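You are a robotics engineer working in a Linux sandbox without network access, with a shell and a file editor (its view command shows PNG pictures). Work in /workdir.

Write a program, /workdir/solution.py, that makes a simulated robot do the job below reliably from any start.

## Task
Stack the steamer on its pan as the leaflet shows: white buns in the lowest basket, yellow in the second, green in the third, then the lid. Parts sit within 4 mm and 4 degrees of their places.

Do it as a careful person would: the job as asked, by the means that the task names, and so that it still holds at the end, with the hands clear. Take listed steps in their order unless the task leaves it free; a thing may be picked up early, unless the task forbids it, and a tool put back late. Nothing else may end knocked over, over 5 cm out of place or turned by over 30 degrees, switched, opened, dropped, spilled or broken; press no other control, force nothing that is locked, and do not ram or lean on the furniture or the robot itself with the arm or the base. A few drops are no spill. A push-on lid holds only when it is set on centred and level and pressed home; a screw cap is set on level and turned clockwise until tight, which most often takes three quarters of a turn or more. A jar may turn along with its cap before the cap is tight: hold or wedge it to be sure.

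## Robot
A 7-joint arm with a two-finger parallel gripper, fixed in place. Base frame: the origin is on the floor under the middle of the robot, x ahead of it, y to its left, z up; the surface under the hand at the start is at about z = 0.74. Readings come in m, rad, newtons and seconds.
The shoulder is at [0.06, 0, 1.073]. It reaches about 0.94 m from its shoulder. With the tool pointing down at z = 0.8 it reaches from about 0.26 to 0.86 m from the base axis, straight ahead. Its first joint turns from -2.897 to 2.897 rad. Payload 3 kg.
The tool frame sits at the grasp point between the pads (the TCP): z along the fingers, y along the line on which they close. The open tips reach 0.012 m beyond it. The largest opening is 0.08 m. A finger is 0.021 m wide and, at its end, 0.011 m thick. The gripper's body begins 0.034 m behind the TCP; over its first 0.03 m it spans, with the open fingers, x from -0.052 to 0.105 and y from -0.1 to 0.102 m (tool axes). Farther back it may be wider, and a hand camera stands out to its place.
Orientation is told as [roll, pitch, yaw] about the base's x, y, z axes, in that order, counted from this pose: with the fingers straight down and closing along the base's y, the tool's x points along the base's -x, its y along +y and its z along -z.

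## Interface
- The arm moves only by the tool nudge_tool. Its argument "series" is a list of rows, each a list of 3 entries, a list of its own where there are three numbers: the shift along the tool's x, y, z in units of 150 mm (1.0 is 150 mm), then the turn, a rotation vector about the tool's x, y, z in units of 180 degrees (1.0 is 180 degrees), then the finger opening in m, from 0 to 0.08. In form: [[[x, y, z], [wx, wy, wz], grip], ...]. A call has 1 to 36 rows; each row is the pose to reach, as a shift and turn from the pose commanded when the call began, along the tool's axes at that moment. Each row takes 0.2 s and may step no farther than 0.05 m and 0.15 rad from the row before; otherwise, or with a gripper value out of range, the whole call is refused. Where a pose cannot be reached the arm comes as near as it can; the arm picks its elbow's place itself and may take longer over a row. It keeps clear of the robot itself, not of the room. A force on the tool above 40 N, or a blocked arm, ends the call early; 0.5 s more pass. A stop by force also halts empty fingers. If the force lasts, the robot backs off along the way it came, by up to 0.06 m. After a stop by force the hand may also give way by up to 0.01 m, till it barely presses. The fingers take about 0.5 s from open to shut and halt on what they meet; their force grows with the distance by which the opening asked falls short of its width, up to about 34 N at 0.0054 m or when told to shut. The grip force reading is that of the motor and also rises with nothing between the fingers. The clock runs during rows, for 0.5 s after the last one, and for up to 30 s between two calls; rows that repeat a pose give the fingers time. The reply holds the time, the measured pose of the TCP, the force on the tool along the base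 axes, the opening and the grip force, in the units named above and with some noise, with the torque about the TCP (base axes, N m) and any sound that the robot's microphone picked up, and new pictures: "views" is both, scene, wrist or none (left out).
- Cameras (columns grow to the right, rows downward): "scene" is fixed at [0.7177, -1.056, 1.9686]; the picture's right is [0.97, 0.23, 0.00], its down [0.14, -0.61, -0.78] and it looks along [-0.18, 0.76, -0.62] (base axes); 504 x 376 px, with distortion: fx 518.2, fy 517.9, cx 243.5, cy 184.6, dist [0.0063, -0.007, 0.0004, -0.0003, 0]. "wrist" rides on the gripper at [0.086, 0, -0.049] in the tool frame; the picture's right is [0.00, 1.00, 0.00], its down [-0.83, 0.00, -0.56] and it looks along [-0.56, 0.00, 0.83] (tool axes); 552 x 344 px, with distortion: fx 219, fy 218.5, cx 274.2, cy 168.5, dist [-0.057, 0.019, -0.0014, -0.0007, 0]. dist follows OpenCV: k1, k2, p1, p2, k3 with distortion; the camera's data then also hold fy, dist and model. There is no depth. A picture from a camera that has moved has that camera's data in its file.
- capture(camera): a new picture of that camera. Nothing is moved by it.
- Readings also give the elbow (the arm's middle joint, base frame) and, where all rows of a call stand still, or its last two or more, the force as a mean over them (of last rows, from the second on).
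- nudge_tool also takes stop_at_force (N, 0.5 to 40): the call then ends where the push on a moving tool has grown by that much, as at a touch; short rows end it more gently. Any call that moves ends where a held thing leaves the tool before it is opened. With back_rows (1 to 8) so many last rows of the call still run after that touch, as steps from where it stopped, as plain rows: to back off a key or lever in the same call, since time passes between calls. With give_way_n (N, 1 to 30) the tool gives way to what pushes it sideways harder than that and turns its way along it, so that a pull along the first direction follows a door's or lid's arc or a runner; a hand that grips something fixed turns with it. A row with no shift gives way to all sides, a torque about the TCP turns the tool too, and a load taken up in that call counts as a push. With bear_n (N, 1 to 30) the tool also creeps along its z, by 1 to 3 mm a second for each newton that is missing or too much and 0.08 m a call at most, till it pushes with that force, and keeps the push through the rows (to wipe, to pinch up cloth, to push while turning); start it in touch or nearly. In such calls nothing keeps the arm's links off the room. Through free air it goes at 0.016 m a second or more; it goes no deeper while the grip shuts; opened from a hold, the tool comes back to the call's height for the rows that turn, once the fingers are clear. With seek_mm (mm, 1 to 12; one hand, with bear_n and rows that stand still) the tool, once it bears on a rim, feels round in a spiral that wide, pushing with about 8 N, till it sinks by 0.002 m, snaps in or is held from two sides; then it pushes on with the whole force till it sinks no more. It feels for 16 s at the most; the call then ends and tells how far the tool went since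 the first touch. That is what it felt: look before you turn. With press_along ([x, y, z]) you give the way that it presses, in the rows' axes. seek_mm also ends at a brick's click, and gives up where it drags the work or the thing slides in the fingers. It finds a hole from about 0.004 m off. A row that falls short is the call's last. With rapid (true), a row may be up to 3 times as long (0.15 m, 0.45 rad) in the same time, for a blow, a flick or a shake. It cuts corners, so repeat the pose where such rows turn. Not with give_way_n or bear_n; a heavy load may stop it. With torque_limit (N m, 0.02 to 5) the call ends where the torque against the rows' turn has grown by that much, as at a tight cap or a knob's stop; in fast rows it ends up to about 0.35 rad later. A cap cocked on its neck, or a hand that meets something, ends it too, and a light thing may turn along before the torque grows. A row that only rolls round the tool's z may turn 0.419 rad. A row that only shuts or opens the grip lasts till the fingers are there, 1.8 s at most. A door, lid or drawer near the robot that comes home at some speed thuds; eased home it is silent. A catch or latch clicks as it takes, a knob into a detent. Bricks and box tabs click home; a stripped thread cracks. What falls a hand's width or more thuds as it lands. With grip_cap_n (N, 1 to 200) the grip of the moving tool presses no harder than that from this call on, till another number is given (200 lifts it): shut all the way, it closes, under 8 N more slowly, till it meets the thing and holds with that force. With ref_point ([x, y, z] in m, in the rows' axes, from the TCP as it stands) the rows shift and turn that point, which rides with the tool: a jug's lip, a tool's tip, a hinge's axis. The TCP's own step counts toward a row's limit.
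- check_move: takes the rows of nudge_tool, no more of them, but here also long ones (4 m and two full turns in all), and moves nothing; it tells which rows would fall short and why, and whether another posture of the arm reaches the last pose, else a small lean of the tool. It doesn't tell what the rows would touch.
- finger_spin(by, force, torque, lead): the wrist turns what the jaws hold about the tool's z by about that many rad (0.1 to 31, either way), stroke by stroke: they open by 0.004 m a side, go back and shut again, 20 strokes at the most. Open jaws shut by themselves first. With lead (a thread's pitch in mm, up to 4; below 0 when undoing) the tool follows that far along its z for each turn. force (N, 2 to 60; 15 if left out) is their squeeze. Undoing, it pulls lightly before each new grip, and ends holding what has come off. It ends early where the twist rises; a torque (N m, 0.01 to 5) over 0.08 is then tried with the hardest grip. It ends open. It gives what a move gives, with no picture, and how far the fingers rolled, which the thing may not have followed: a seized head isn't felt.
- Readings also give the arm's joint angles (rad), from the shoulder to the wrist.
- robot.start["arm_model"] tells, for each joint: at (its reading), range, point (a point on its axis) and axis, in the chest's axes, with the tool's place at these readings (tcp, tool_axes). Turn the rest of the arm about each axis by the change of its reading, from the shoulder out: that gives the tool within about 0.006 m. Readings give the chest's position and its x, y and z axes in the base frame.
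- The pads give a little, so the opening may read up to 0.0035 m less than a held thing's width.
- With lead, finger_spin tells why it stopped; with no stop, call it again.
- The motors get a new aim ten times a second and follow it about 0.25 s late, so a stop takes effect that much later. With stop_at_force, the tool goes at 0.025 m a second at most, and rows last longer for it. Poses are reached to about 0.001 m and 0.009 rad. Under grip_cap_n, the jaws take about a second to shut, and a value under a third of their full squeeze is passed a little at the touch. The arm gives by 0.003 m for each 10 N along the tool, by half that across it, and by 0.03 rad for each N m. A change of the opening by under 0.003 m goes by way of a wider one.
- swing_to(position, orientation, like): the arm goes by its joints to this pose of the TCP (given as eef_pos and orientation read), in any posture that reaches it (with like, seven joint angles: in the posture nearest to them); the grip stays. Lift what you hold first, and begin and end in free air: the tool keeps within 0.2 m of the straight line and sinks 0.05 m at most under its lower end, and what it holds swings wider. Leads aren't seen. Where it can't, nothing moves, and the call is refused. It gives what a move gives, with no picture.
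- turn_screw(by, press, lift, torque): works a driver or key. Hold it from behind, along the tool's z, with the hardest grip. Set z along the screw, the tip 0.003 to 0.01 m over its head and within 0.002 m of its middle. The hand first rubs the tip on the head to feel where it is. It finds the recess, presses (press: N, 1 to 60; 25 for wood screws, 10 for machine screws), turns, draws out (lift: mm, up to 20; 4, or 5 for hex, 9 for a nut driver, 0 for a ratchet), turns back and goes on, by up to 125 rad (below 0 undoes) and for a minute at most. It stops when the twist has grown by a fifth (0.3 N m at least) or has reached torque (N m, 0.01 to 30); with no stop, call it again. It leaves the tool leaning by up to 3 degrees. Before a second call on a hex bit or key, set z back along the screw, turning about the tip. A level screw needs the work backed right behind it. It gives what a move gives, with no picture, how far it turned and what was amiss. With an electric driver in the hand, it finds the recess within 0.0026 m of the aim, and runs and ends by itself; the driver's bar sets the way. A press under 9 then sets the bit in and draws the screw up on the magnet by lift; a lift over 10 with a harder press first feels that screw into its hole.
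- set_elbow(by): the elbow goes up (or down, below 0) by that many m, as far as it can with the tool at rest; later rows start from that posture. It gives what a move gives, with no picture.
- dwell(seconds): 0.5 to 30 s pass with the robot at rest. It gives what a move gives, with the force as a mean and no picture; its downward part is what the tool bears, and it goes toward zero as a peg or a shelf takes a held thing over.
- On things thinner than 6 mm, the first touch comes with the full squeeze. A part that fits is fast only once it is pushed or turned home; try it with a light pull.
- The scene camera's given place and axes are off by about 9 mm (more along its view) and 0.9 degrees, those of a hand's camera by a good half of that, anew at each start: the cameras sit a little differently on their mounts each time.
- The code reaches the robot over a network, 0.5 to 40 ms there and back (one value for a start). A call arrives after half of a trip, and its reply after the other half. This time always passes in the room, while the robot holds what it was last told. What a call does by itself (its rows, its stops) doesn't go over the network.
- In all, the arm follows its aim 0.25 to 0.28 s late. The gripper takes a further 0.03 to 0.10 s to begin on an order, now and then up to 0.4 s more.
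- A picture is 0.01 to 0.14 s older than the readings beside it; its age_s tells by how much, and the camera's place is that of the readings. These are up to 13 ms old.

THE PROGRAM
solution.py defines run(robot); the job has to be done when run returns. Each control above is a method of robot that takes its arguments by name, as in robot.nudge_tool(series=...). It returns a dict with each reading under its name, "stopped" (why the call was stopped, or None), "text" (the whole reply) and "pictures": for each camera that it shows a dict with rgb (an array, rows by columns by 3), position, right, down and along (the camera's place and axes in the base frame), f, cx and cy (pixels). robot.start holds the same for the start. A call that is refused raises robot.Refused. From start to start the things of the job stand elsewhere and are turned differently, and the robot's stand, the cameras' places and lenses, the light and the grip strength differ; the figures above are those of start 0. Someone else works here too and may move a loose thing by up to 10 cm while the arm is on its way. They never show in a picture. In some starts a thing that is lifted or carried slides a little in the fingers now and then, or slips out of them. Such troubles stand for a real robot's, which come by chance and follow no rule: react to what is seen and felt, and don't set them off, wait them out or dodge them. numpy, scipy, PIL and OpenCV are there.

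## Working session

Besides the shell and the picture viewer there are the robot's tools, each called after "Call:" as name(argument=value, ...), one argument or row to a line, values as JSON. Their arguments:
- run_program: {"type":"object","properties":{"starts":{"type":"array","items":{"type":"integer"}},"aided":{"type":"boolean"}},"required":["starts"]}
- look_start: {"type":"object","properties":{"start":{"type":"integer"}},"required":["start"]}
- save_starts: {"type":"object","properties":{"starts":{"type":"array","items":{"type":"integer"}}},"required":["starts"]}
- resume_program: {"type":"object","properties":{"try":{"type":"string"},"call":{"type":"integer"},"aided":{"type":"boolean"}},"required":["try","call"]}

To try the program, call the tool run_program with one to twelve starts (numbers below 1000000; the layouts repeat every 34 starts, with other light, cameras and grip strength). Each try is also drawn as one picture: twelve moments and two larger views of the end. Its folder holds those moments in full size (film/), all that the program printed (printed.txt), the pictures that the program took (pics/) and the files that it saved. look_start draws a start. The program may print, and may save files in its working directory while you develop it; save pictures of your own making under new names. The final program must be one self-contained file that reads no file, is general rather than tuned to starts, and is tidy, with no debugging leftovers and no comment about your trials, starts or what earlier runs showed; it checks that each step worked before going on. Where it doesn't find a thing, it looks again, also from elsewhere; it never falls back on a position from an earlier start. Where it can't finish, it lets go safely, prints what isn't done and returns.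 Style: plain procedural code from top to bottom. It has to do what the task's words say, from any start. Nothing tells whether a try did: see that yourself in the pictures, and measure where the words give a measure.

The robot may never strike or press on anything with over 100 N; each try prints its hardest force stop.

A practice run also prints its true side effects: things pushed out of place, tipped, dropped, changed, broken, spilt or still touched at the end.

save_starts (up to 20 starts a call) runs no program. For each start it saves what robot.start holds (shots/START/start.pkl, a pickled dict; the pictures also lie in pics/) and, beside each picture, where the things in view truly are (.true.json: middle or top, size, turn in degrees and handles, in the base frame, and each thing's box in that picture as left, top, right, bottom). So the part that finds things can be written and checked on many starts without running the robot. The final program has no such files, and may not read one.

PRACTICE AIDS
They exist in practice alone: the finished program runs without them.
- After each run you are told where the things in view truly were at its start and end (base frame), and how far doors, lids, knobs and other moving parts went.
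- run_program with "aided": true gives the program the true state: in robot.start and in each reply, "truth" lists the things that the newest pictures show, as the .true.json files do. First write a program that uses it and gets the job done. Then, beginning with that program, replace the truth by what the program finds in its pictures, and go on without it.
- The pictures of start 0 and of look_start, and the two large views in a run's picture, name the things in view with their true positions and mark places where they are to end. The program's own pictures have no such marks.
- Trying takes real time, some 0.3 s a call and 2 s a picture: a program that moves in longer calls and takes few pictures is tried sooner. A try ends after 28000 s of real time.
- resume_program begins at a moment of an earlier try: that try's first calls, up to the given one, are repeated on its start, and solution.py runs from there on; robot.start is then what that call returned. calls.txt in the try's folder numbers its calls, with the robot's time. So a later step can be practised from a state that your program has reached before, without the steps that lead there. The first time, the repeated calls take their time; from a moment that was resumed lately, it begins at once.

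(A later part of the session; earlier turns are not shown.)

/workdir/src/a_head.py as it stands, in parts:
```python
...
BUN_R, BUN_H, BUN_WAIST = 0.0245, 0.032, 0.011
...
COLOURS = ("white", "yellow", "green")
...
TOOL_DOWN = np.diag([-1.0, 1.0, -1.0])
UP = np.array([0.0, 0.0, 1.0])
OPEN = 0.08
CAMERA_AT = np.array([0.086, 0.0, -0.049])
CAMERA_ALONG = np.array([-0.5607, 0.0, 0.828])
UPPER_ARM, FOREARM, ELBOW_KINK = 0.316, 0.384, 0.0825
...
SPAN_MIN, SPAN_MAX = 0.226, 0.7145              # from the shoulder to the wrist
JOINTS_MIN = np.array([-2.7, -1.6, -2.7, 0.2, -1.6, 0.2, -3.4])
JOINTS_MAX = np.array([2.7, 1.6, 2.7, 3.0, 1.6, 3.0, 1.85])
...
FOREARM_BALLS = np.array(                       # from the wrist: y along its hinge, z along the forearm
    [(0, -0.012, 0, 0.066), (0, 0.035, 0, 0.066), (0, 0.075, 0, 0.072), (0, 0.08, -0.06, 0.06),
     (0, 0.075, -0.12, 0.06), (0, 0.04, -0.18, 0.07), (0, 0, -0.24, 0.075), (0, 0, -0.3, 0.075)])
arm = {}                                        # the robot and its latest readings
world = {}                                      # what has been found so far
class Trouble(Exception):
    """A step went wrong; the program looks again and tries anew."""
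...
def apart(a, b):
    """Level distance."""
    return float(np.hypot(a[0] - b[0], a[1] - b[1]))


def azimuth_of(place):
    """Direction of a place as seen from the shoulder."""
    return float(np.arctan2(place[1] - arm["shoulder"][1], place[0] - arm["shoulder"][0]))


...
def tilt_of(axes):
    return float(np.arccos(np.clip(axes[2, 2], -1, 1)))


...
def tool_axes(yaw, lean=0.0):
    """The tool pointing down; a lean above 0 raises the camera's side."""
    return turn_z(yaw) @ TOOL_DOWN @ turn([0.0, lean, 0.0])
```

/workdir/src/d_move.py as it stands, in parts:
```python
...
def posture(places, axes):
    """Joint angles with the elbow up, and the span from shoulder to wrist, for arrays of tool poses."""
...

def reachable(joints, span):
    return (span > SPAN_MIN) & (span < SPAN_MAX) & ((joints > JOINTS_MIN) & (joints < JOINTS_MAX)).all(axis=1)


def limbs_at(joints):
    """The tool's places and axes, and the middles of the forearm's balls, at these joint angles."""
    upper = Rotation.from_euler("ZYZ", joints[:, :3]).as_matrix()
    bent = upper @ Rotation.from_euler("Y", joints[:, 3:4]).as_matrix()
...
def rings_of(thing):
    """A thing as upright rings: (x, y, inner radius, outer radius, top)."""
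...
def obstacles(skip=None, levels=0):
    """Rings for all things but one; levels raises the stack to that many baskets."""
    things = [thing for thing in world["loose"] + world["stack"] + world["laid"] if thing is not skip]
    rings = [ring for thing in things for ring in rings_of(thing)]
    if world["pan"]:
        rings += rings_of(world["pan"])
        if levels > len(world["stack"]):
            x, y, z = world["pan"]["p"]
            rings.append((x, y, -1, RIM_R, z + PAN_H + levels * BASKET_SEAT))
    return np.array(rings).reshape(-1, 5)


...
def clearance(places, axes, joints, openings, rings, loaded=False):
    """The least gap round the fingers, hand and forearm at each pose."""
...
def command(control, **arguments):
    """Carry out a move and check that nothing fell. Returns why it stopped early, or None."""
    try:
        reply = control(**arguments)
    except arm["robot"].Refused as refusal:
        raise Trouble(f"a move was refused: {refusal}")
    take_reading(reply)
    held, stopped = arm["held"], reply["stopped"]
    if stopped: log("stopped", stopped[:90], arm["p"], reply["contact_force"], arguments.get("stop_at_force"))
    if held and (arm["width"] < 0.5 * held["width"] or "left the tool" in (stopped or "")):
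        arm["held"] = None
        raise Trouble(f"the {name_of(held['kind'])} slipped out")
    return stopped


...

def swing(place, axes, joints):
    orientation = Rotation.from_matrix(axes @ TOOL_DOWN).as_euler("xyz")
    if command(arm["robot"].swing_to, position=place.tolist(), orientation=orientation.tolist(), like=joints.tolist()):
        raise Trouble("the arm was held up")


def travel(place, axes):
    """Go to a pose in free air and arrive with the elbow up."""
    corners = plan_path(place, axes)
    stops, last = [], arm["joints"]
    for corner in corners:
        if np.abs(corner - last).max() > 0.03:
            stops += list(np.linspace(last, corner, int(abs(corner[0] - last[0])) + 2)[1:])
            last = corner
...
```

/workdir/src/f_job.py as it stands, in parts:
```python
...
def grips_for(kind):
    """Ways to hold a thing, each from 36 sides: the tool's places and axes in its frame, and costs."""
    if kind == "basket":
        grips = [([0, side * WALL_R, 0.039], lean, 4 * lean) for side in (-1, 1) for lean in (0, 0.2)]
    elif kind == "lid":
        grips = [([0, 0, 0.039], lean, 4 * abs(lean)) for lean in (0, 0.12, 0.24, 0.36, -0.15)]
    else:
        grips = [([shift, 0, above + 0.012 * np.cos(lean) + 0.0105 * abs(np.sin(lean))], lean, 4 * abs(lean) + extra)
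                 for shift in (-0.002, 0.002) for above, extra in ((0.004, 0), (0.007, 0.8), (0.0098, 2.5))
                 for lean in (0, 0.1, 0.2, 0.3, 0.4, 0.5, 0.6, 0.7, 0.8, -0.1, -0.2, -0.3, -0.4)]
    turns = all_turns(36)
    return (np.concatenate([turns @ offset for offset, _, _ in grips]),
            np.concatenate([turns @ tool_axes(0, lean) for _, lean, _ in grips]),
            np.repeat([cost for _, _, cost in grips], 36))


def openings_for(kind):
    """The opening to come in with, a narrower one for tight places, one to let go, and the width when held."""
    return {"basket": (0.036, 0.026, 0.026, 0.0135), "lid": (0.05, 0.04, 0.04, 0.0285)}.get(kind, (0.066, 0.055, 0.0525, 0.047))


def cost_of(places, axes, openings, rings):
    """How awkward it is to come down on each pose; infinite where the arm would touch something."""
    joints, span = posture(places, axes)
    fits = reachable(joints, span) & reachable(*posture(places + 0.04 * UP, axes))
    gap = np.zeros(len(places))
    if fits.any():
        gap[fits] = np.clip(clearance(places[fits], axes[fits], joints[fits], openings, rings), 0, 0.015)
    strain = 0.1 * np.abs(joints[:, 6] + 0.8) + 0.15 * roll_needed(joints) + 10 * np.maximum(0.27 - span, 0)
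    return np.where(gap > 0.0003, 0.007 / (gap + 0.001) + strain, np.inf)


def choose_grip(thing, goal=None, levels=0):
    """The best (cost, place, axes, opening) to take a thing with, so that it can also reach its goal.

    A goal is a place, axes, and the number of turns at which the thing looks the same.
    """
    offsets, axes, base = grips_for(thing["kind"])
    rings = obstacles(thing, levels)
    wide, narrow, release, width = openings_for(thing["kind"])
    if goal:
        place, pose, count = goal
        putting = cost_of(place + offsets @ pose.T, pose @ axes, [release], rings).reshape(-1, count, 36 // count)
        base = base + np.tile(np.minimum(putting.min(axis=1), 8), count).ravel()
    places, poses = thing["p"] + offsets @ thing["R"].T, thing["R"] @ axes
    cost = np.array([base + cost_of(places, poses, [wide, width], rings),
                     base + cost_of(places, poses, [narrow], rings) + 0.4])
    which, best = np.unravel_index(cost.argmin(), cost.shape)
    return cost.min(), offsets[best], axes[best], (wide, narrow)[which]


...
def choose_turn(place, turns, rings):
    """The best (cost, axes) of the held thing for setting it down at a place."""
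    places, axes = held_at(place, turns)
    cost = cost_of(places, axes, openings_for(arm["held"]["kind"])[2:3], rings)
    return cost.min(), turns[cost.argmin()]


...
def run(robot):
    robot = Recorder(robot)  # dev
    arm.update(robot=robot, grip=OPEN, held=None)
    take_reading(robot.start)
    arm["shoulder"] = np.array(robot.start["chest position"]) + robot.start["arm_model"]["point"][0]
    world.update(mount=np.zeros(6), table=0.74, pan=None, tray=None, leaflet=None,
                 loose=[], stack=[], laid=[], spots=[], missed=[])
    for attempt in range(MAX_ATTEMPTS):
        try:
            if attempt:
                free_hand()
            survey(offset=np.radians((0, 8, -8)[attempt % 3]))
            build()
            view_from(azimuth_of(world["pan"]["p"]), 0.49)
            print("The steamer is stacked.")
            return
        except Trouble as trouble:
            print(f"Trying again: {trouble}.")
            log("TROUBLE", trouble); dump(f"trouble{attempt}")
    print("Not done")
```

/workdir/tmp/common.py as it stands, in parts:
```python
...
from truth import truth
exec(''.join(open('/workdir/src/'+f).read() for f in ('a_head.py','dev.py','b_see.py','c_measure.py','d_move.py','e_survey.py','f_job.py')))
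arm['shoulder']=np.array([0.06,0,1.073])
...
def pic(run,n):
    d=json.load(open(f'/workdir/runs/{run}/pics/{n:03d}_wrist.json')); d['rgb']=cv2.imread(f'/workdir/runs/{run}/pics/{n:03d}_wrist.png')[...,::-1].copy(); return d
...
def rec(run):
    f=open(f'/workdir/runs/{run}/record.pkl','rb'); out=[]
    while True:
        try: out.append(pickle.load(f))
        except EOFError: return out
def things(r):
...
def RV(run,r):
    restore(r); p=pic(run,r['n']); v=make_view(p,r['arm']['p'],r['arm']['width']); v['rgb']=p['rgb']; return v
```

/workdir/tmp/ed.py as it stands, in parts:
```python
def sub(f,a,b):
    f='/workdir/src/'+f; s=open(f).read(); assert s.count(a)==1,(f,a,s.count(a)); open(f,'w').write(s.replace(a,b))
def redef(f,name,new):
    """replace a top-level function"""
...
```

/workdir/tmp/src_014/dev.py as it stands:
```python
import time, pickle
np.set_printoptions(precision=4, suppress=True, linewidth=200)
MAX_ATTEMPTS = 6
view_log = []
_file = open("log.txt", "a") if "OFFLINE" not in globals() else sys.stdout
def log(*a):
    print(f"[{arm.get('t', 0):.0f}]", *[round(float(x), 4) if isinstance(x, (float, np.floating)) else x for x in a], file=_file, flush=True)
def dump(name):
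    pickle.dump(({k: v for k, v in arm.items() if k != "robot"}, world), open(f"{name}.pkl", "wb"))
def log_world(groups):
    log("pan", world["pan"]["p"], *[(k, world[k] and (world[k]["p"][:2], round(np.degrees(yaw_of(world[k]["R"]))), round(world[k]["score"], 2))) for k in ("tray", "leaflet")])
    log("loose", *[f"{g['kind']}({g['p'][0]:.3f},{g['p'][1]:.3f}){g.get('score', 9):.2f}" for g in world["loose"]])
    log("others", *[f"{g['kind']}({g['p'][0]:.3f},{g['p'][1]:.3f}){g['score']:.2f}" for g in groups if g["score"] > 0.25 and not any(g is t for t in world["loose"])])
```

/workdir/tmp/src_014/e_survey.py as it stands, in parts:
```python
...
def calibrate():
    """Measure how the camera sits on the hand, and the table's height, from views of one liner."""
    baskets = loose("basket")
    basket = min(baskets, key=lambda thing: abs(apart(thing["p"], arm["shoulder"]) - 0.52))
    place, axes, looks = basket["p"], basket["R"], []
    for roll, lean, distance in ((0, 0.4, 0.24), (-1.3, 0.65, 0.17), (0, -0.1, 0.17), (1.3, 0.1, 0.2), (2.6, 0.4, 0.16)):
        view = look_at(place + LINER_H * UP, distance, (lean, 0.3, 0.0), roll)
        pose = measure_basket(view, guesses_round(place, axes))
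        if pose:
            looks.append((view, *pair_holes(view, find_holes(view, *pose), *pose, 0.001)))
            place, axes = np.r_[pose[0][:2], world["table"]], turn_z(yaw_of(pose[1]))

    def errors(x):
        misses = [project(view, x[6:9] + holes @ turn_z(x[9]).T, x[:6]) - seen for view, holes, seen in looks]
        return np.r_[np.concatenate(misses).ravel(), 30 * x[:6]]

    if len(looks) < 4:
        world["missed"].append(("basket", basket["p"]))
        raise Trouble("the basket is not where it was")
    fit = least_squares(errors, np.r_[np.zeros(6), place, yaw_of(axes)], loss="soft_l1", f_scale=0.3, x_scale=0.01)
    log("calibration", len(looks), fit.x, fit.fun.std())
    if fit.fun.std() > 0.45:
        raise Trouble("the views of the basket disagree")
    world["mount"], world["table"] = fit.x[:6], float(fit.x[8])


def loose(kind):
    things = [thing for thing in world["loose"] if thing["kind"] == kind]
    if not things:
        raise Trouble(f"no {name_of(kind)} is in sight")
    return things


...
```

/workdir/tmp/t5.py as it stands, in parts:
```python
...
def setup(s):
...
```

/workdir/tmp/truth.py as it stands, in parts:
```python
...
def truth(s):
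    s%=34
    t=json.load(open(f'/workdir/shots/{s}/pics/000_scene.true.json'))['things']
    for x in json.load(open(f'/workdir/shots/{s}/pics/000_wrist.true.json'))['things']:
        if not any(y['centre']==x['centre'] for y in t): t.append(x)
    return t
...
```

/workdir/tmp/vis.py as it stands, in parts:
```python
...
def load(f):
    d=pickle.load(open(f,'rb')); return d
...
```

View /workdir/tmp/a.png

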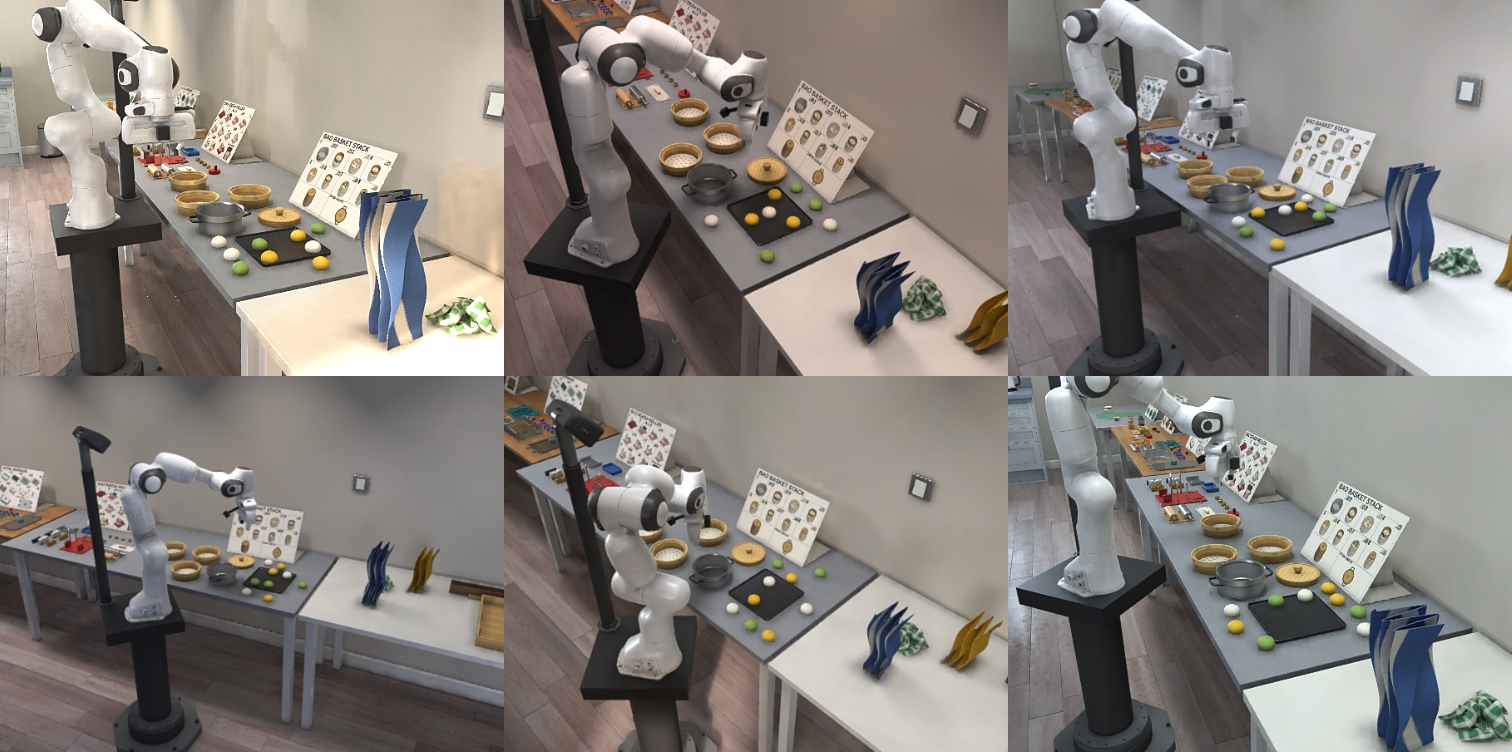

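```bash
cd /workdir && cat > tmp/t13.py <<'E'
import json,numpy as np
A=[];B=[]
for s,(u,v) in ((2,(125,160)),(0,(54,100)),(12,(124,120)),(5,(97,174)),(7,(85,164))):
    d=json.load(open(f'shots/{s}/pics/000_scene.json'))
    r=np.array(d['along'])+np.array(d['right'])*(u-d['cx'])/d['f']+np.array(d['down'])*(v-d['cy'])/d['f']
    n=np.array([-r[1],r[0]]);n/=np.linalg.norm(n);A.append(n);B.append(n@d['position'][:2])
x=np.linalg.lstsq(np.array(A),np.array(B),rcond=None)[0];print(x,np.array(A)@x-B)
E
python3 tmp/t13.py; cat tmp/truth.py; python3 - <<'E'
import sys; sys.path.insert(0,'/workdir/tmp')
from truth import truth
import numpy as np
for s in range(34):
    T=truth(s); b=[t for t in T if 'basket' in t['name'] and 'steamer' in t['name']]
    print(s,[(round(np.degrees(np.arctan2(t['centre'][1],t['centre'][0]-.06))),round(float(np.hypot(t['centre'][1],t['centre'][0]-.06)),2)) for t in b])
E
```

```text
[-0.1800021   0.16925987] [-7.10087820e-03  1.02838926e-02  4.76724634e-03 -4.20966703e-05
 -9.35085114e-03]
import json,numpy as np
def truth(s):
    s%=34
    t=json.load(open(f'/workdir/shots/{s}/pics/000_scene.true.json'))['things']
    for x in json.load(open(f'/workdir/shots/{s}/pics/000_wrist.true.json'))['things']:
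        if not any(y['centre']==x['centre'] for y in t): t.append(x)
    return t
if __name__=='__main__':
  for s in range(34):
    t=truth(s); P=lambda k:[np.array(x['centre'][:2]) for x in t if k(x['name'])]
    pan=P(lambda n:'pan' in n)[0]; buns=P(lambda n:n.endswith('bun')); bs=P(lambda n:'basket' in n); lid=P(lambda n:'lid' in n)[0]
    r=lambda p:round(np.hypot(p[0]-0.06,p[1]),2).item()
    g=P(lambda n:n=='green bun')
    print(s,'pan',r(pan),'lid',r(lid),'bask',[r(b) for b in bs],'buns',sorted(r(b) for b in buns)[:1],sorted(r(b) for b in buns)[-3:],'bun-pan',round(min(np.linalg.norm(b-pan) for b in buns),3),round(min(np.linalg.norm(b-pan) for b in g),3),'bb',round(min(np.linalg.norm(a-b) for a in buns for b in buns if a is not b),3),'bask-pan',round(min(np.linalg.norm(b-pan) for b in bs),3))
0 [(83, 0.47), (92, 0.81), (75, 0.67)]
1 [(-6, 0.37), (27, 0.47), (-3, 0.56)]
2 [(87, 0.37), (122, 0.51), (88, 0.59)]
3 [(67, 0.44), (79, 0.7), (59, 0.64)]
4 [(90, 0.4), (113, 0.59), (90, 0.61)]
5 [(55, 0.38), (71, 0.63), (51, 0.6)]
6 [(55, 0.38), (74, 0.61), (53, 0.6)]
7 [(95, 0.57), (103, 0.78), (81, 0.74)]
8 [(93, 0.38), (117, 0.55), (92, 0.6)]
9 [(87, 0.36), (113, 0.58), (88, 0.57)]
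10 [(94, 0.58), (100, 0.81), (79, 0.75)]
11 [(88, 0.39), (110, 0.63), (89, 0.6)]
12 [(92, 0.39), (120, 0.53), (94, 0.59)]
13 [(87, 0.5), (89, 0.78), (73, 0.67)]
14 [(119, 0.63), (97, 0.64)]
15 [(2, 0.32), (37, 0.49), (10, 0.51)]
16 [(103, 0.7), (80, 0.74)]
17 [(92, 0.42), (121, 0.58), (93, 0.66)]
18 [(87, 0.4), (109, 0.51), (88, 0.59)]
19 [(3, 0.31), (32, 0.55), (3, 0.57)]
20 [(46, 0.39), (77, 0.6), (46, 0.61)]
21 [(77, 0.5), (86, 0.77), (67, 0.7)]
22 [(79, 0.6), (90, 0.81), (69, 0.79)]
23 [(97, 0.41), (115, 0.59), (92, 0.69)]
24 [(92, 0.56), (105, 0.78), (82, 0.74)]
25 [(9, 0.36), (23, 0.65), (1, 0.56)]
26 [(94, 0.4), (110, 0.61), (92, 0.61)]
27 [(96, 0.38), (124, 0.58), (92, 0.58)]
28 [(79, 0.56), (92, 0.8), (73, 0.75)]
29 [(84, 0.53), (87, 0.85), (75, 0.72)]
30 [(68, 0.53), (84, 0.71), (64, 0.73)]
31 [(31, 0.39), (62, 0.53), (36, 0.62)]
32 [(93, 0.35), (117, 0.53), (93, 0.55)]
33 [(78, 0.57), (88, 0.8), (70, 0.78)]
```

```bash
cd /workdir && cat > tmp/t14.py <<'E'
exec(open('tmp/common.py').read())
mast=np.array([[-.18,.17,-1,0.0,1.7]])
def g(j):
    j=np.array([j],float); p,R,b=limbs_at(j)
    f=np.hypot(b[0,:,0]+.18,b[0,:,1]-.17)-FOREARM_BALLS[:,3]
    up=Rotation.from_euler("ZYZ", j[:, :3]).as_matrix()[0]; e=arm['shoulder']+up@[ELBOW_KINK,0,UPPER_ARM]
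    return f"{f.min():.3f} ball {f.argmin()} elbow {np.hypot(e[0]+.18,e[1]-.17):.3f} hand {clearance(p,R,j,[.08],mast)[0]:.3f}"
world['table']=0
for name,j in (('like',[2.1248,0.4622,0.,1.8033,0.0124,1.276,0.0244]),('got',[2.073,0.463,0.058,1.805,-0.012,1.274,0.045]),
 ('like',[2.034,0.2462,0.,2.4313,0.6785,0.4692,1.2486]),('got',[2.012,0.246,0.021,2.433,0.681,0.466,1.246]),
 ('like',[2.1355,0.2559,0.,2.4075,-0.0111,0.3783,0.0512]),('got',[2.082,0.257,0.049,2.405,-0.038,0.386,0.068]),
 ('REF',[2.1821,0.2002,0.,2.3594,-0.1776,0.5982,-1.3354]),
 ('like',[2.1462,0.2397,0.,2.3003,-0.174,0.614,-1.376]),('got',[2.035,0.243,0.108,2.297,-0.216,0.621,-1.347]),
 ('REF',[2.1771,0.2918,0.,2.4251,-1.0921,0.3712,-1.1619])): print(name,g(j))
import glob
# deviation of reached joints from like against gap
rows=[]
for run in ('016_start4','016_start9','016_start0'):
  for r in rec(run):
    if r['name']=='swing_to' and r['args']['like'][0]>1.7:
        rows.append((r['args']['like'][0],r['reply']['joint angles'][0]-r['args']['like'][0],g(r['args']['like'])))
for r in sorted(rows)[-14:]: print(np.round(r[:2],3),r[2])
E
python3 tmp/t14.py
```

```text
like 0.055 ball 7 elbow 0.128 hand 0.030
got 0.061 ball 7 elbow 0.133 hand 0.030
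like 0.064 ball 7 elbow 0.172 hand 0.030
got 0.066 ball 7 elbow 0.174 hand 0.030
like 0.020 ball 5 elbow 0.158 hand 0.020
got 0.023 ball 5 elbow 0.161 hand 0.023
REF 0.003 ball 5 elbow 0.166 hand 0.003
like 0.022 ball 5 elbow 0.161 hand 0.022
got 0.026 ball 5 elbow 0.166 hand 0.026
REF 0.008 ball 4 elbow 0.146 hand 0.008
[ 1.703 -0.26 ] 0.092 ball 4 elbow 0.253 hand 0.030
[ 1.793 -0.032] 0.147 ball 7 elbow 0.198 hand 0.030
[ 1.795 -0.004] 0.146 ball 7 elbow 0.197 hand 0.030
[ 1.836 -0.03 ] 0.135 ball 7 elbow 0.188 hand 0.030
[ 1.852 -0.012] 0.131 ball 7 elbow 0.185 hand 0.030
[ 1.958 -0.05 ] 0.132 ball 7 elbow 0.159 hand 0.030
[ 1.973 -0.046] 0.094 ball 7 elbow 0.161 hand 0.030
[ 2.017 -0.033] 0.068 ball 4 elbow 0.156 hand 0.030
[ 2.023 -0.091] 0.077 ball 7 elbow 0.155 hand 0.030
```

```bash
cd /workdir && cat > tmp/t15.py <<'E'
exec(open('tmp/common.py').read())
for run in ('016_start0','016_start1','016_start4','016_start9','016_start31','016_start21'):
    R=rec(run); from collections import Counter
    c={}
    for r in R:
        if r['name']=='capture':
            k='/'.join(x for x in r['by'] if x not in('photo','build','call'))
            c.setdefault(k,[]).append(r['n'])
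    print(run,len(R),{k:v for k,v in c.items() if 'bun' in k and 'view_from' not in k})
E
python3 tmp/t15.py | cut -c1-1500
```

```text
016_start0 138 {'take/add_bun': [64, 71, 88, 99, 114, 124], 'put/add_bun': [74, 102, 127], 'look_at/find_top_basket/inspect_buns/add_bun': [84, 112, 138]}
016_start1 186 {'take/add_bun': [58, 68, 106, 116, 131, 140, 157, 165], 'command/glide/creep/take/add_bun': [62, 63], 'put/add_bun': [72, 120, 143, 167, 171], 'look_at/find_top_basket/put/add_bun': [74, 169], 'look_at/find_top_basket/inspect_buns/survey': [89], 'look_at/find_top_basket/inspect_buns/add_bun': [128, 155, 186], 'command/glide/creep/put/add_bun': [177, 178, 180, 181]}
016_start4 152 {'take/add_bun': [61, 71, 92, 99, 114, 121], 'put/add_bun': [75, 102, 123], 'look_at/find_top_basket/inspect_buns/add_bun': [88, 111, 132]}
016_start9 150 {'take/add_bun': [65, 76, 95, 106, 129, 139], 'put/add_bun': [80, 110, 114, 142], 'look_at/find_top_basket/inspect_buns/add_bun': [91, 127, 150], 'look_at/find_top_basket/put/add_bun': [112]}
016_start31 235 {'take/add_bun': [59, 65, 83, 95, 110, 117, 134, 142, 214, 223], 'put/add_bun': [69, 73, 97, 120, 145, 149, 159, 163, 173, 177, 226], 'look_at/find_top_basket/put/add_bun': [71, 147, 161, 175], 'look_at/find_top_basket/inspect_buns/add_bun': [81, 107, 131, 235], 'command/glide/creep/take/add_bun': [87, 88], 'command/glide/creep/put/add_bun': [123, 124, 152, 153, 155, 156, 166, 167, 169, 170], 'command/glide/settle/put/add_bun': [181, 182], 'look_at/find_top_basket/inspect_buns/survey': [198]}
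016_start21 235 {'take/add_bun': [67, 99, 131, 163, 193, 225], 'command/glide/settle/take/add_bun': [70, 71, 102, 103, 134, 135, 166, 167, 196, 197, 228, 229], 'command/glide/creep/take/add_bun': [73, 74, 76, 77, 105, 106, 108, 109, 137, 138, 140, 141, 169, 170, 172, 173, 199, 200, 202, 203, 231, 232, 234, 235], 'look_at/find_top_basket/inspect_buns/survey': [83, 115, 147, 177, 209]}
```

```bash
cd /workdir && cat > tmp/mm.py <<'E'
import sys,cv2,numpy as np
ims=[]
for a in sys.argv[1:]:
    d,n=a.split(':')
    im=cv2.imread(f'runs/{d}/pics/{int(n):03d}_wrist.png'); cv2.putText(im,a,(5,20),0,0.6,(0,0,255),2); ims.append(im)
c=2 if len(ims)<=4 else 3
while len(ims)%c: ims.append(ims[0]*0)
cv2.imwrite('tmp/a.png',np.vstack([np.hstack(ims[i:i+c]) for i in range(0,len(ims),c)]))
E
python3 tmp/mm.py 016_start0:138 016_start1:186 016_start4:132 016_start9:150 016_start31:235 016_start9:142 016_start0:124 016_start31:226 016_start4:114
```

```text
[ WARN:0@0.010] global loadsave.cpp:275 findDecoder imread_('runs/016_start0/pics/138_wrist.png'): can't open/read file: check file path/integrity
[ WARN:0@0.010] global loadsave.cpp:275 findDecoder imread_('runs/016_start1/pics/186_wrist.png'): can't open/read file: check file path/integrity
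[ WARN:0@0.010] global loadsave.cpp:275 findDecoder imread_('runs/016_start4/pics/132_wrist.png'): can't open/read file: check file path/integrity
[ WARN:0@0.027] global loadsave.cpp:275 findDecoder imread_('runs/016_start9/pics/142_wrist.png'): can't open/read file: check file path/integrity
[ WARN:0@0.027] global loadsave.cpp:275 findDecoder imread_('runs/016_start0/pics/124_wrist.png'): can't open/read file: check file path/integrity
[ WARN:0@0.034] global loadsave.cpp:275 findDecoder imread_('runs/016_start4/pics/114_wrist.png'): can't open/read file: check file path/integrity
Traceback (most recent call last):
  File "/workdir/tmp/mm.py", line 8, in <module>
    cv2.imwrite('tmp/a.png',np.vstack([np.hstack(ims[i:i+c]) for i in range(0,len(ims),c)]))
                                       ~~~~~~~~~^^^^^^^^^^^^
ValueError: all the input arrays must have same number of dimensions, but the array at index 0 has 3 dimension(s) and the array at index 2 has 1 dimension(s)
```

View /workdir/tmp/a.png

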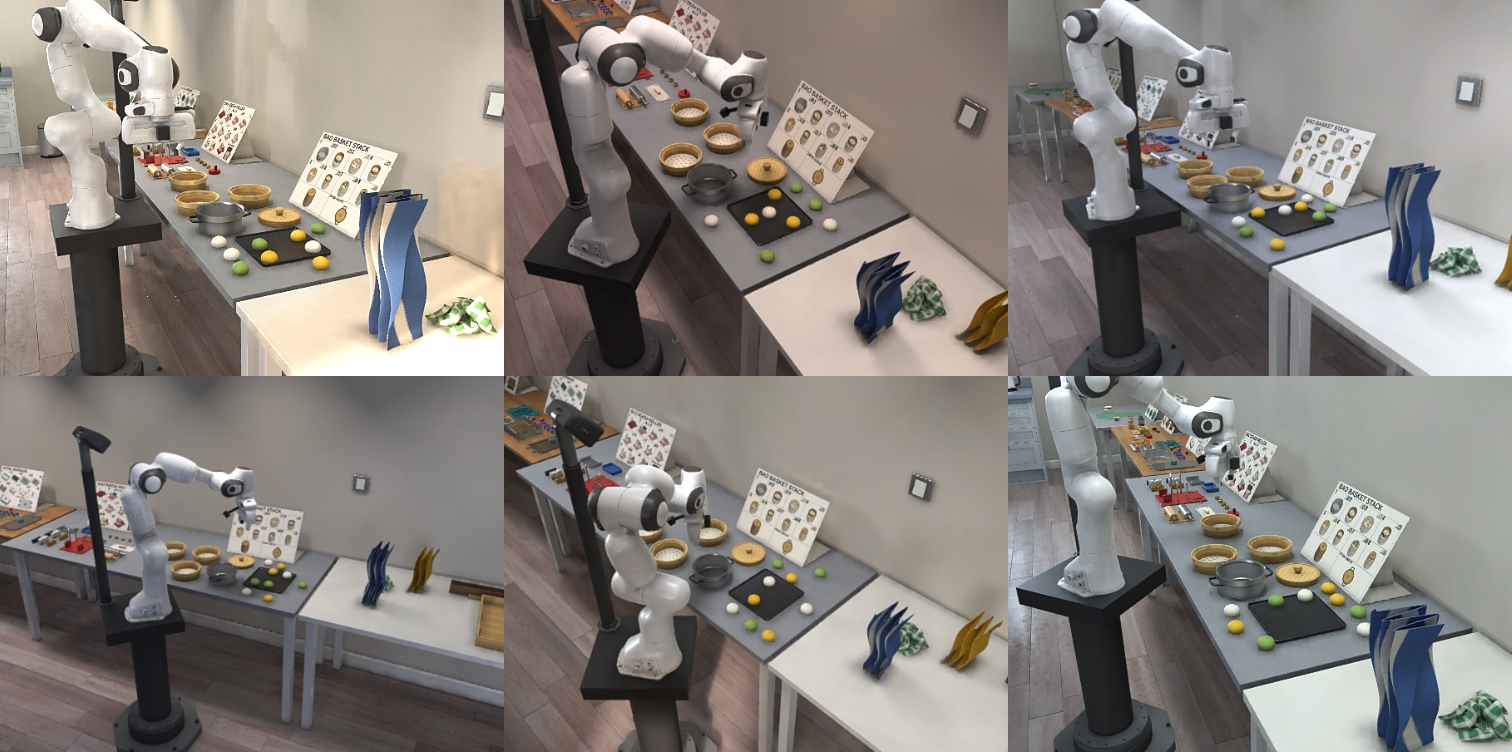

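```bash
cd /workdir && ls runs/016_start0/pics | grep png | tr '\n' ' '; echo; python3 - <<'E'
exec(open('tmp/common.py').read())
print([r['n'] for r in rec('016_start0') if r['name']=='capture'])
E
head -30 runs/016_start0/calls.txt | tr '\n' ';'; cat runs/016_start0/pics/003_wrist.json | head -c 900
```

```text
000_scene.png 000_wrist.png 002_wrist.png 004_wrist.png 007_wrist.png 009_wrist.png 011_wrist.png 014_wrist.png 016_wrist.png 018_wrist.png 022_wrist.png 025_wrist.png 027_wrist.png 030_wrist.png 032_wrist.png 035_wrist.png 037_wrist.png 039_wrist.png 042_wrist.png 045_wrist.png 047_wrist.png 058_wrist.png 062_wrist.png 073_wrist.png 078_wrist.png 086_wrist.png 090_wrist.png 102_wrist.png 106_wrist.png 119_wrist.png 123_wrist.png 134_wrist.png 137_wrist.png 148_wrist.png 151_wrist.png 164_wrist.png 
[2, 4, 6, 8, 10, 12, 14, 16, 19, 21, 23, 25, 27, 29, 31, 33, 35, 37, 39, 48, 51, 60, 64, 71, 74, 84, 88, 99, 102, 112, 114, 124, 127, 138]
1 1.8 s swing_to;2 1.8 s capture;3 4.6 s swing_to;4 4.6 s capture;5 6.8 s swing_to;6 6.8 s capture;7 8.8 s swing_to;8 8.8 s capture;9 11.6 s swing_to;10 11.6 s capture;11 14.0 s swing_to;12 14.1 s capture;13 15.8 s swing_to;14 15.8 s capture;15 18.3 s swing_to;16 18.3 s capture;17 32.4 s swing_to;18 34.8 s swing_to;19 34.8 s capture;20 37.6 s swing_to;21 37.6 s capture;22 40.3 s swing_to;23 40.3 s capture;24 43.2 s swing_to;25 43.2 s capture;26 45.8 s swing_to;27 45.8 s capture;28 59.3 s swing_to;29 59.4 s capture;30 60.7 s swing_to;cat: runs/016_start0/pics/003_wrist.json: No such file or directory
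```

```bash
cd /workdir && python3 - <<'E'
s=open('tmp/common.py').read()
s=s.replace("""        except EOFError: return out""","""        except EOFError: break
    caps=[r for r in out if r['name']=='capture']; files=sorted((int(f.split('/')[-1].split('_')[0]),f) for f in glob.glob(f'/workdir/runs/{run}/pics/*.png') if not f.split('/')[-1].startswith('000'))
    for r,(n,f) in zip(caps,files): r['pic']=n; r['cam']=f[-9:-4]
    return out""").replace("p=pic(run,r['n'])","p=pic(run,r['pic'])")
open('tmp/common.py','w').write(s)
E
cat > tmp/mm.py <<'E'
exec(open('tmp/common.py').read())
ims=[];C={}
for a in sys.argv[1:]:
    d,n=a.split(':'); R=C.setdefault(d,None) or rec(d); C[d]=R; r=[r for r in R if r['n']==int(n)][0]
    im=cv2.imread(f'runs/{d}/pics/{r["pic"]:03d}_{r["cam"]}.png'); im=cv2.resize(im,(552,344)); cv2.putText(im,a,(5,20),0,0.6,(0,0,255),2); ims.append(im)
c=2 if len(ims)<=4 else 3
while len(ims)%c: ims.append(ims[0]*0)
cv2.imwrite('tmp/a.png',np.vstack([np.hstack(ims[i:i+c]) for i in range(0,len(ims),c)]))
E
python3 tmp/mm.py 016_start0:138 016_start1:186 016_start4:132 016_start9:150 016_start31:235 016_start9:142 016_start0:124 016_start31:226 016_start4:114
```

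```text
(no output)
```

View /workdir/tmp/a.png

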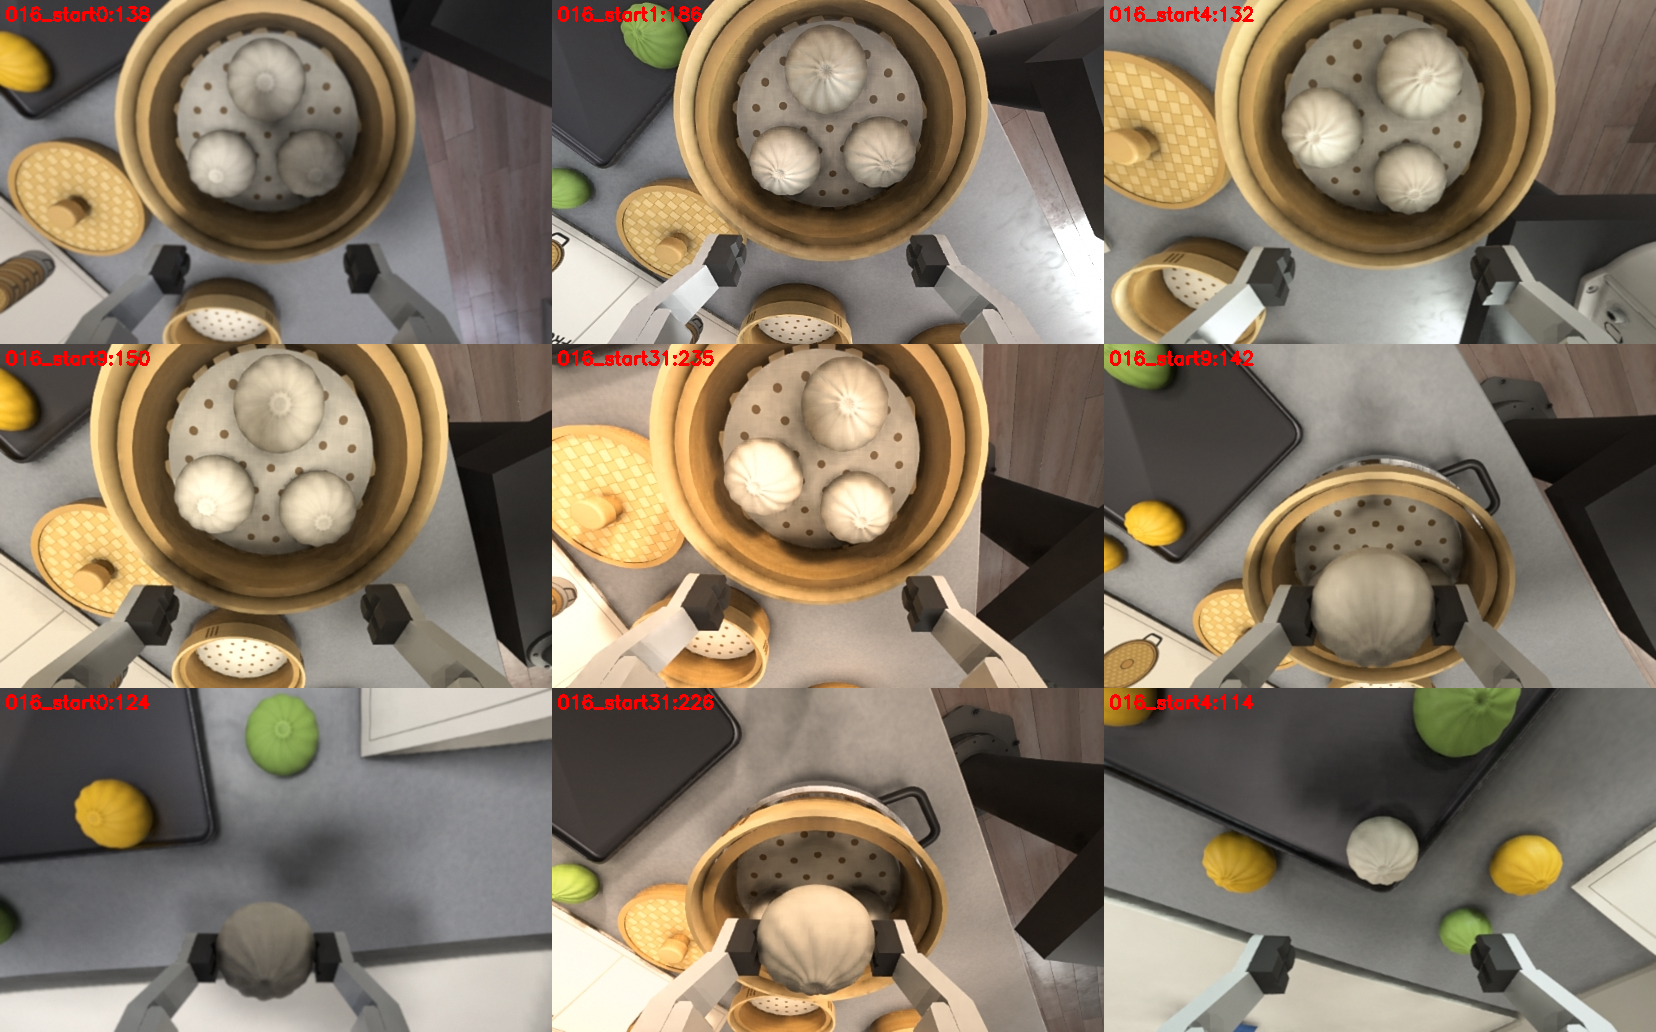

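```bash
cd /workdir
python3 - <<'E'
import sys; sys.path.insert(0,'tmp')
from ed import *
sub('a_head.py','OPEN = 0.08\n','OPEN = 0.08\nMAST = (-0.18, 0.17, -1, 0.03, 1.7)             # the pole on the robot\'s stand, as a ring\n')
sub('d_move.py',"rings = [ring for thing in things for ring in rings_of(thing)]","rings = [MAST] + [ring for thing in things for ring in rings_of(thing)]")
sub('d_move.py',"return np.array(rings).reshape(-1, 5)","return np.array(rings)")
redef('d_move.py','reachable','''
def reachable(joints, span):
    fits = (span > SPAN_MIN) & (span < SPAN_MAX) & ((joints > JOINTS_MIN) & (joints < JOINTS_MAX)).all(axis=1)
    for refused in arm["refused"]:
        fits &= np.abs(joints - refused).max(axis=1) > 0.2
    return fits
''')
redef('d_move.py','swing','''
def swing(place, axes, joints):
    """Swing to a posture; one that can't be had is avoided from then on."""
    orientation = Rotation.from_matrix(axes @ TOOL_DOWN).as_euler("xyz")
    try:
        stopped = command(arm["robot"].swing_to, position=place.tolist(), orientation=orientation.tolist(),
                          like=joints.tolist())
    except arm["robot"].Refused:
        stopped = "refused"
    if stopped:
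        arm["refused"] = arm["refused"][-2:] + [joints]
        raise Trouble("the arm was held up")
''')
sub('d_move.py','''    try:
        reply = control(**arguments)
    except arm["robot"].Refused as refusal:
        raise Trouble(f"a move was refused: {refusal}")
''','''    reply = control(**arguments)
''')
sub('f_job.py','arm.update(robot=robot, grip=OPEN, held=None)','arm.update(robot=robot, grip=OPEN, held=None, refused=[])')
sub('f_job.py','except Trouble as trouble:','except (Trouble, robot.Refused) as trouble:')
sub('e_survey.py','''    baskets = loose("basket")
    basket = min(baskets, key=lambda thing: abs(apart(thing["p"], arm["shoulder"]) - 0.52))''','''    basket = min(loose("basket"), key=lambda thing: abs(apart(thing["p"], arm["shoulder"]) - 0.52)
                 + max(0.45 - apart(thing["p"], MAST), 0))''')
sub('f_job.py','''        grips = [([shift, 0, above + 0.012 * np.cos(lean) + 0.0105 * abs(np.sin(lean))], lean, 4 * abs(lean) + extra)
                 for shift in (-0.002, 0.002) for above, extra in ((0.004, 0), (0.007, 0.8), (0.0098, 2.5))
                 for lean in (0, 0.1, 0.2, 0.3, 0.4, 0.5, 0.6, 0.7, 0.8, -0.1, -0.2, -0.3, -0.4)]
''','''        grips = [(BUN_WAIST * UP - tool_axes(0, lean) @ [x, 0, z], lean, 3 * abs(lean) + extra)
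                 for x in (-0.005, 0.005) for z, extra in ((0.005, 0), (0.008, 0.2), (0.0105, 2))
                 for lean in (0, 0.1, 0.2, 0.3, 0.45, 0.6, 0.7, 0.8, -0.1, -0.2, -0.3, -0.4)]
        grips = [(offset, lean, cost) for offset, lean, cost in grips
                 if offset[2] - 0.012 * np.cos(lean) - 0.0095 * abs(np.sin(lean)) > 0.003]
''')
sub('f_job.py','''def cost_of(places, axes, openings, rings):
    """How awkward it is to come down on each pose; infinite where the arm would touch something."""''','''def cost_of(places, axes, openings, rings, least=0.0003):
    """How awkward it is to come down on each pose; infinite where less than the least gap is left."""''')
sub('f_job.py','np.where(gap > 0.0003,','np.where(gap > least,')
sub('f_job.py','pose @ axes, [release], rings).reshape','pose @ axes, [release], rings, 0.0025).reshape')
sub('f_job.py','''openings_for(arm["held"]["kind"])[2:3], rings)''','''openings_for(arm["held"]["kind"])[2:3], rings, 0.0015)''')
E
sed -i 's/^arm\[.shoulder.\]=.*/arm["shoulder"]=np.array([0.06,0,1.073]); arm["refused"]=[]/' tmp/common.py
sed -i "s/('h' if off\[2\].*else ''))/('h' if ((BUN_WAIST*UP-off)@ax)[2]>.01 else ''))/" tmp/t7.py
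(python3 tmp/t7.py 0 1 2 4 9 12 14 15 > tmp/o1 &  python3 tmp/t7.py 19 20 21 27 29 31 32 17 > tmp/o2; wait); cat tmp/o1 tmp/o2
```

```text
0 | B1.1/0.5 9.2/infL11 3.1/2.3 4.5/1.5L6h | B1.2/0.5 2.9/2.1 5.8/2.3n 4.8/1.5L6h | B1.2/0.7 2.8/2.1 3.2/2.3 4.5/1.5L6h | L1.3/0.5 13s
1 | B1.4/0.7 5.2/1.3L6h 3.3/2.0L11 10.8/infL26 SHg2.7/1.0 | B1.1/0.5 5.1/1.3L6h 3.3/2.0L11 4.3/2.0L11 | B1.2/0.5 10.4/infL26 3.3/2.0L11 3.6/2.1L11 | L1.1/0.5 14s
2 | B1.3/0.6 3.4/2.1L6 3.6/2.6L6 3.5/2.5L6 | B1.1/0.5 3.1/2.1L6 3.6/2.6L6 5.2/1.6L11h | B1.1/0.5 9.4/infL11 3.6/2.6L6 3.5/2.5L6 | L1.5/0.5L7 10s
4 | B1.2/0.6 7.0/1.8h 3.5/2.5L6 6.9/2.1h SHg2.2/0.6 | B1.1/0.5 4.3/2.0L6n 3.9/2.5L6 5.6/1.5L11h SHginf/5.5 | B1.0/0.5 10.2/infL26 3.6/2.5L6 inf/inf | L1.5/0.5 14s
9 | B1.5/0.7 5.2/1.3L6h 3.5/2.0L11 3.3/2.0L11 | B1.1/0.5 4.9/1.3L6h 3.4/2.0L11 3.9/2.0L11 | B1.1/0.5 5.3/1.3L6h 3.4/2.0L11 12.3/infL46 | L1.5/0.5L7 14s
12 | B1.2/0.5 4.7/1.8h 2.9/2.2 3.0/2.2 | B1.1/0.5 7.3/1.8h 3.7/2.2 3.0/2.2 | B1.1/0.5 4.6/1.5L6h 6.6/2.2n 3.0/2.2 | L1.5/0.5L7 14s
14 | B1.1/0.5 4.0/1.5h 4.2/1.7h 10.5/infL23 SHg3.2/1.1 | B1.1/0.5 4.1/1.5h 4.3/1.7h 4.4/1.9h 11s
15 | B1.9/0.5L11 8.9/infL6 3.0/2.0L6 3.1/2.0L6 | B1.1/0.5 4.7/1.4L6h 3.0/2.0L6 3.7/2.1L6 | B1.1/0.5 4.7/1.4L6h 6.9/1.6L11nh 3.2/2.1L6 | L1.5/0.5L7 12s
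19 | B1.9/0.5L11 4.6/1.8h 2.9/2.2 3.0/2.3 | B1.1/0.5 4.5/1.5L6h 3.0/2.2 3.0/2.3 | B1.1/0.5 4.5/1.5L6h 2.9/2.2 3.5/2.1L6 | L1.5/0.5L7 11s
20 | B1.3/0.6 3.0/2.0 3.2/2.5 11.8/infL34 SHg2.5/0.9 | B1.1/0.5 2.8/2.0 3.3/2.5 3.1/2.4 | B1.0/0.5 10.5/infL34 3.2/2.5 9.6/infL17 | L1.5/0.5L7 12s
21 | B1.1/0.5 12.5/infL23 3.6/2.1L11 3.3/1.9L11 | B1.1/0.6 6.9/1.3L6h 3.5/2.1L11 3.3/1.9L11 | B1.1/0.5 3.8/2.4L11 3.5/2.2L11 3.4/1.9L11 | L1.5/0.5L7 12s
27 | B1.3/0.6 4.0/1.5h 4.2/1.6h 4.2/1.7h | B1.1/0.5 4.1/1.5h 4.2/1.6h 10.6/infL26 | B1.2/0.5 12.0/infL34n 4.2/1.6h 4.5/1.9h | L1.5/0.5L7 13s
29 | B1.1/0.5 5.3/1.4L6h 3.5/2.2L11 3.2/1.9L11 | B1.2/0.7 3.8/2.4L11 3.5/2.2L11 3.2/1.9L11 | B1.3/0.7 4.2/2.4L11 3.5/2.2L11 3.2/1.9L11 | L1.5/0.5L7 18s
31 | B1.3/0.6 5.2/1.3L6h 3.3/2.0L11 10.7/infL26 SHg2.3/0.7 | B1.1/0.5 4.9/1.3L6h 3.8/2.0L11 inf/inf | B1.1/0.6 10.3/infL26 3.7/2.0L11 3.6/2.1L11 | L1.5/0.5L7 12s
32 | B1.9/0.5L11 6.6/1.5h 4.2/1.6h 10.9/infL34 SHg2.4/0.8 | B1.1/0.5 4.9/1.3L6h 4.2/1.6h 4.2/1.7h | B1.1/0.6 10.4/infL17 5.5/1.6L11h 4.2/1.7h | L1.5/0.5L7 13s
17 | B1.1/0.5 3.1/2.0L6 6.9/2.0h 4.9/1.6L6h SHg2.9/0.6 | B1.1/0.5 3.0/2.0L6 3.5/2.4L6 3.4/2.4L6 | B1.2/0.5 10.9/infL26 3.5/2.4L6 3.4/2.4L6 | L1.5/0.5L7 12s
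```

```bash
cd /workdir && cat > tmp/t16.py <<'E'
__name__='x'; exec(open('tmp/t5.py').read())
for s in map(int,sys.argv[1:]):
    setup(s); pan=world['pan']; az=azimuth_of(pan['p'])
    arm.update(p=pan['p']+.3*UP,R=tool_axes(az),held=None,width=.08); arm["joints"]=posture(arm["p"][None],arm["R"][None])[0][0]
    out=[]
    for b in world['loose']:
        if b['kind'] in COLOURS:
            c,off,ax,op=choose_grip(b)
            if c>2.5:
                offs,axes,base=grips_for('white'); P=b['p']+offs; j,sp=posture(P,axes); ok=reachable(j,sp); ok2=reachable(*posture(P+.04*UP,axes))
                g=clearance(P,axes,j,[.055],obstacles(b))
                out.append(f"{b['kind']} r={apart(b['p'],arm['shoulder']):.3f} c={c:.1f} L{np.degrees(tilt_of(-ax)):.0f} reach {ok.sum()},{(ok&ok2).sum()} gap {g[ok].max() if ok.any() else 0:.4f} minspan {sp.min():.3f};")
    print(s,*out,flush=True)
E
(python3 tmp/t16.py $(seq 0 16) > tmp/o1 & python3 tmp/t16.py $(seq 17 33) > tmp/o2; wait); cat tmp/o1 tmp/o2 | grep ";"
```

```text
0 yellow r=0.580 c=3.0 L11 reach 1179,1175 gap 0.0048 minspan 0.463;
1 white r=0.861 c=2.8 L26 reach 43,43 gap 0.0139 minspan 0.693;
4 white r=0.559 c=4.5 L34 reach 1153,1148 gap 0.0043 minspan 0.443; white r=0.770 c=4.9 L0 reach 974,969 gap 0.0015 minspan 0.614; green r=0.883 c=inf L0 reach 3,3 gap -0.0035 minspan 0.708;
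5 white r=0.727 c=3.0 L11 reach 1173,1168 gap 0.0032 minspan 0.578;
6 white r=0.532 c=3.6 L6 reach 1111,1106 gap 0.0040 minspan 0.416; white r=0.727 c=3.0 L11 reach 1173,1168 gap 0.0032 minspan 0.578;
9 green r=0.869 c=3.6 L34 reach 24,24 gap 0.0112 minspan 0.699;
10 white r=0.585 c=3.1 L11 reach 1181,1179 gap 0.0032 minspan 0.468; yellow r=0.449 c=2.8 L11 reach 876,874 gap 0.0046 minspan 0.347;
11 yellow r=0.880 c=9.2 L34 reach 5,4 gap 0.0005 minspan 0.708;
12 yellow r=0.527 c=5.2 L0 reach 1101,1100 gap 0.0015 minspan 0.414; green r=0.744 c=3.4 L11 reach 1117,1115 gap 0.0037 minspan 0.589;
14 green r=0.763 c=4.9 L0 reach 1027,1024 gap 0.0015 minspan 0.608;
15 green r=0.610 c=4.5 L34 reach 1213,1205 gap 0.0043 minspan 0.491;
16 white r=0.440 c=3.6 L17 reach 757,753 gap 0.0053 minspan 0.335; white r=0.583 c=4.6 L34 reach 1179,1174 gap 0.0038 minspan 0.465;
17 white r=0.781 c=4.9 L0 reach 872,870 gap 0.0038 minspan 0.624;
18 yellow r=0.875 c=4.8 L34 reach 12,12 gap 0.0143 minspan 0.703;
20 white r=0.868 c=3.8 L34 reach 23,23 gap 0.0099 minspan 0.698;
21 white r=0.410 c=4.4 L26 reach 682,679 gap 0.0064 minspan 0.317; yellow r=0.636 c=3.1 L11 reach 1246,1239 gap 0.0057 minspan 0.504;
25 white r=0.544 c=4.5 L34 reach 1145,1142 gap 0.0043 minspan 0.427;
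26 white r=0.534 c=4.9 L0 reach 1115,1113 gap 0.0015 minspan 0.419;
27 yellow r=0.859 c=2.6 L26 reach 48,48 gap 0.0233 minspan 0.694; green r=0.471 c=2.7 L11 reach 969,969 gap 0.0058 minspan 0.362;
30 yellow r=0.694 c=3.1 L11 reach 1232,1222 gap 0.0040 minspan 0.557; green r=0.627 c=2.5 L0 reach 1233,1228 gap 0.0096 minspan 0.494;
31 white r=0.858 c=2.6 L26 reach 50,50 gap 0.0173 minspan 0.692; yellow r=0.885 c=inf L0 reach 1,1 gap -0.0026 minspan 0.713;
32 white r=0.545 c=4.7 L40 reach 1142,1134 gap 0.0042 minspan 0.430; white r=0.864 c=2.9 L34 reach 33,33 gap 0.0245 minspan 0.694;
33 white r=0.540 c=3.4 L6 reach 1144,1131 gap 0.0040 minspan 0.424;
```

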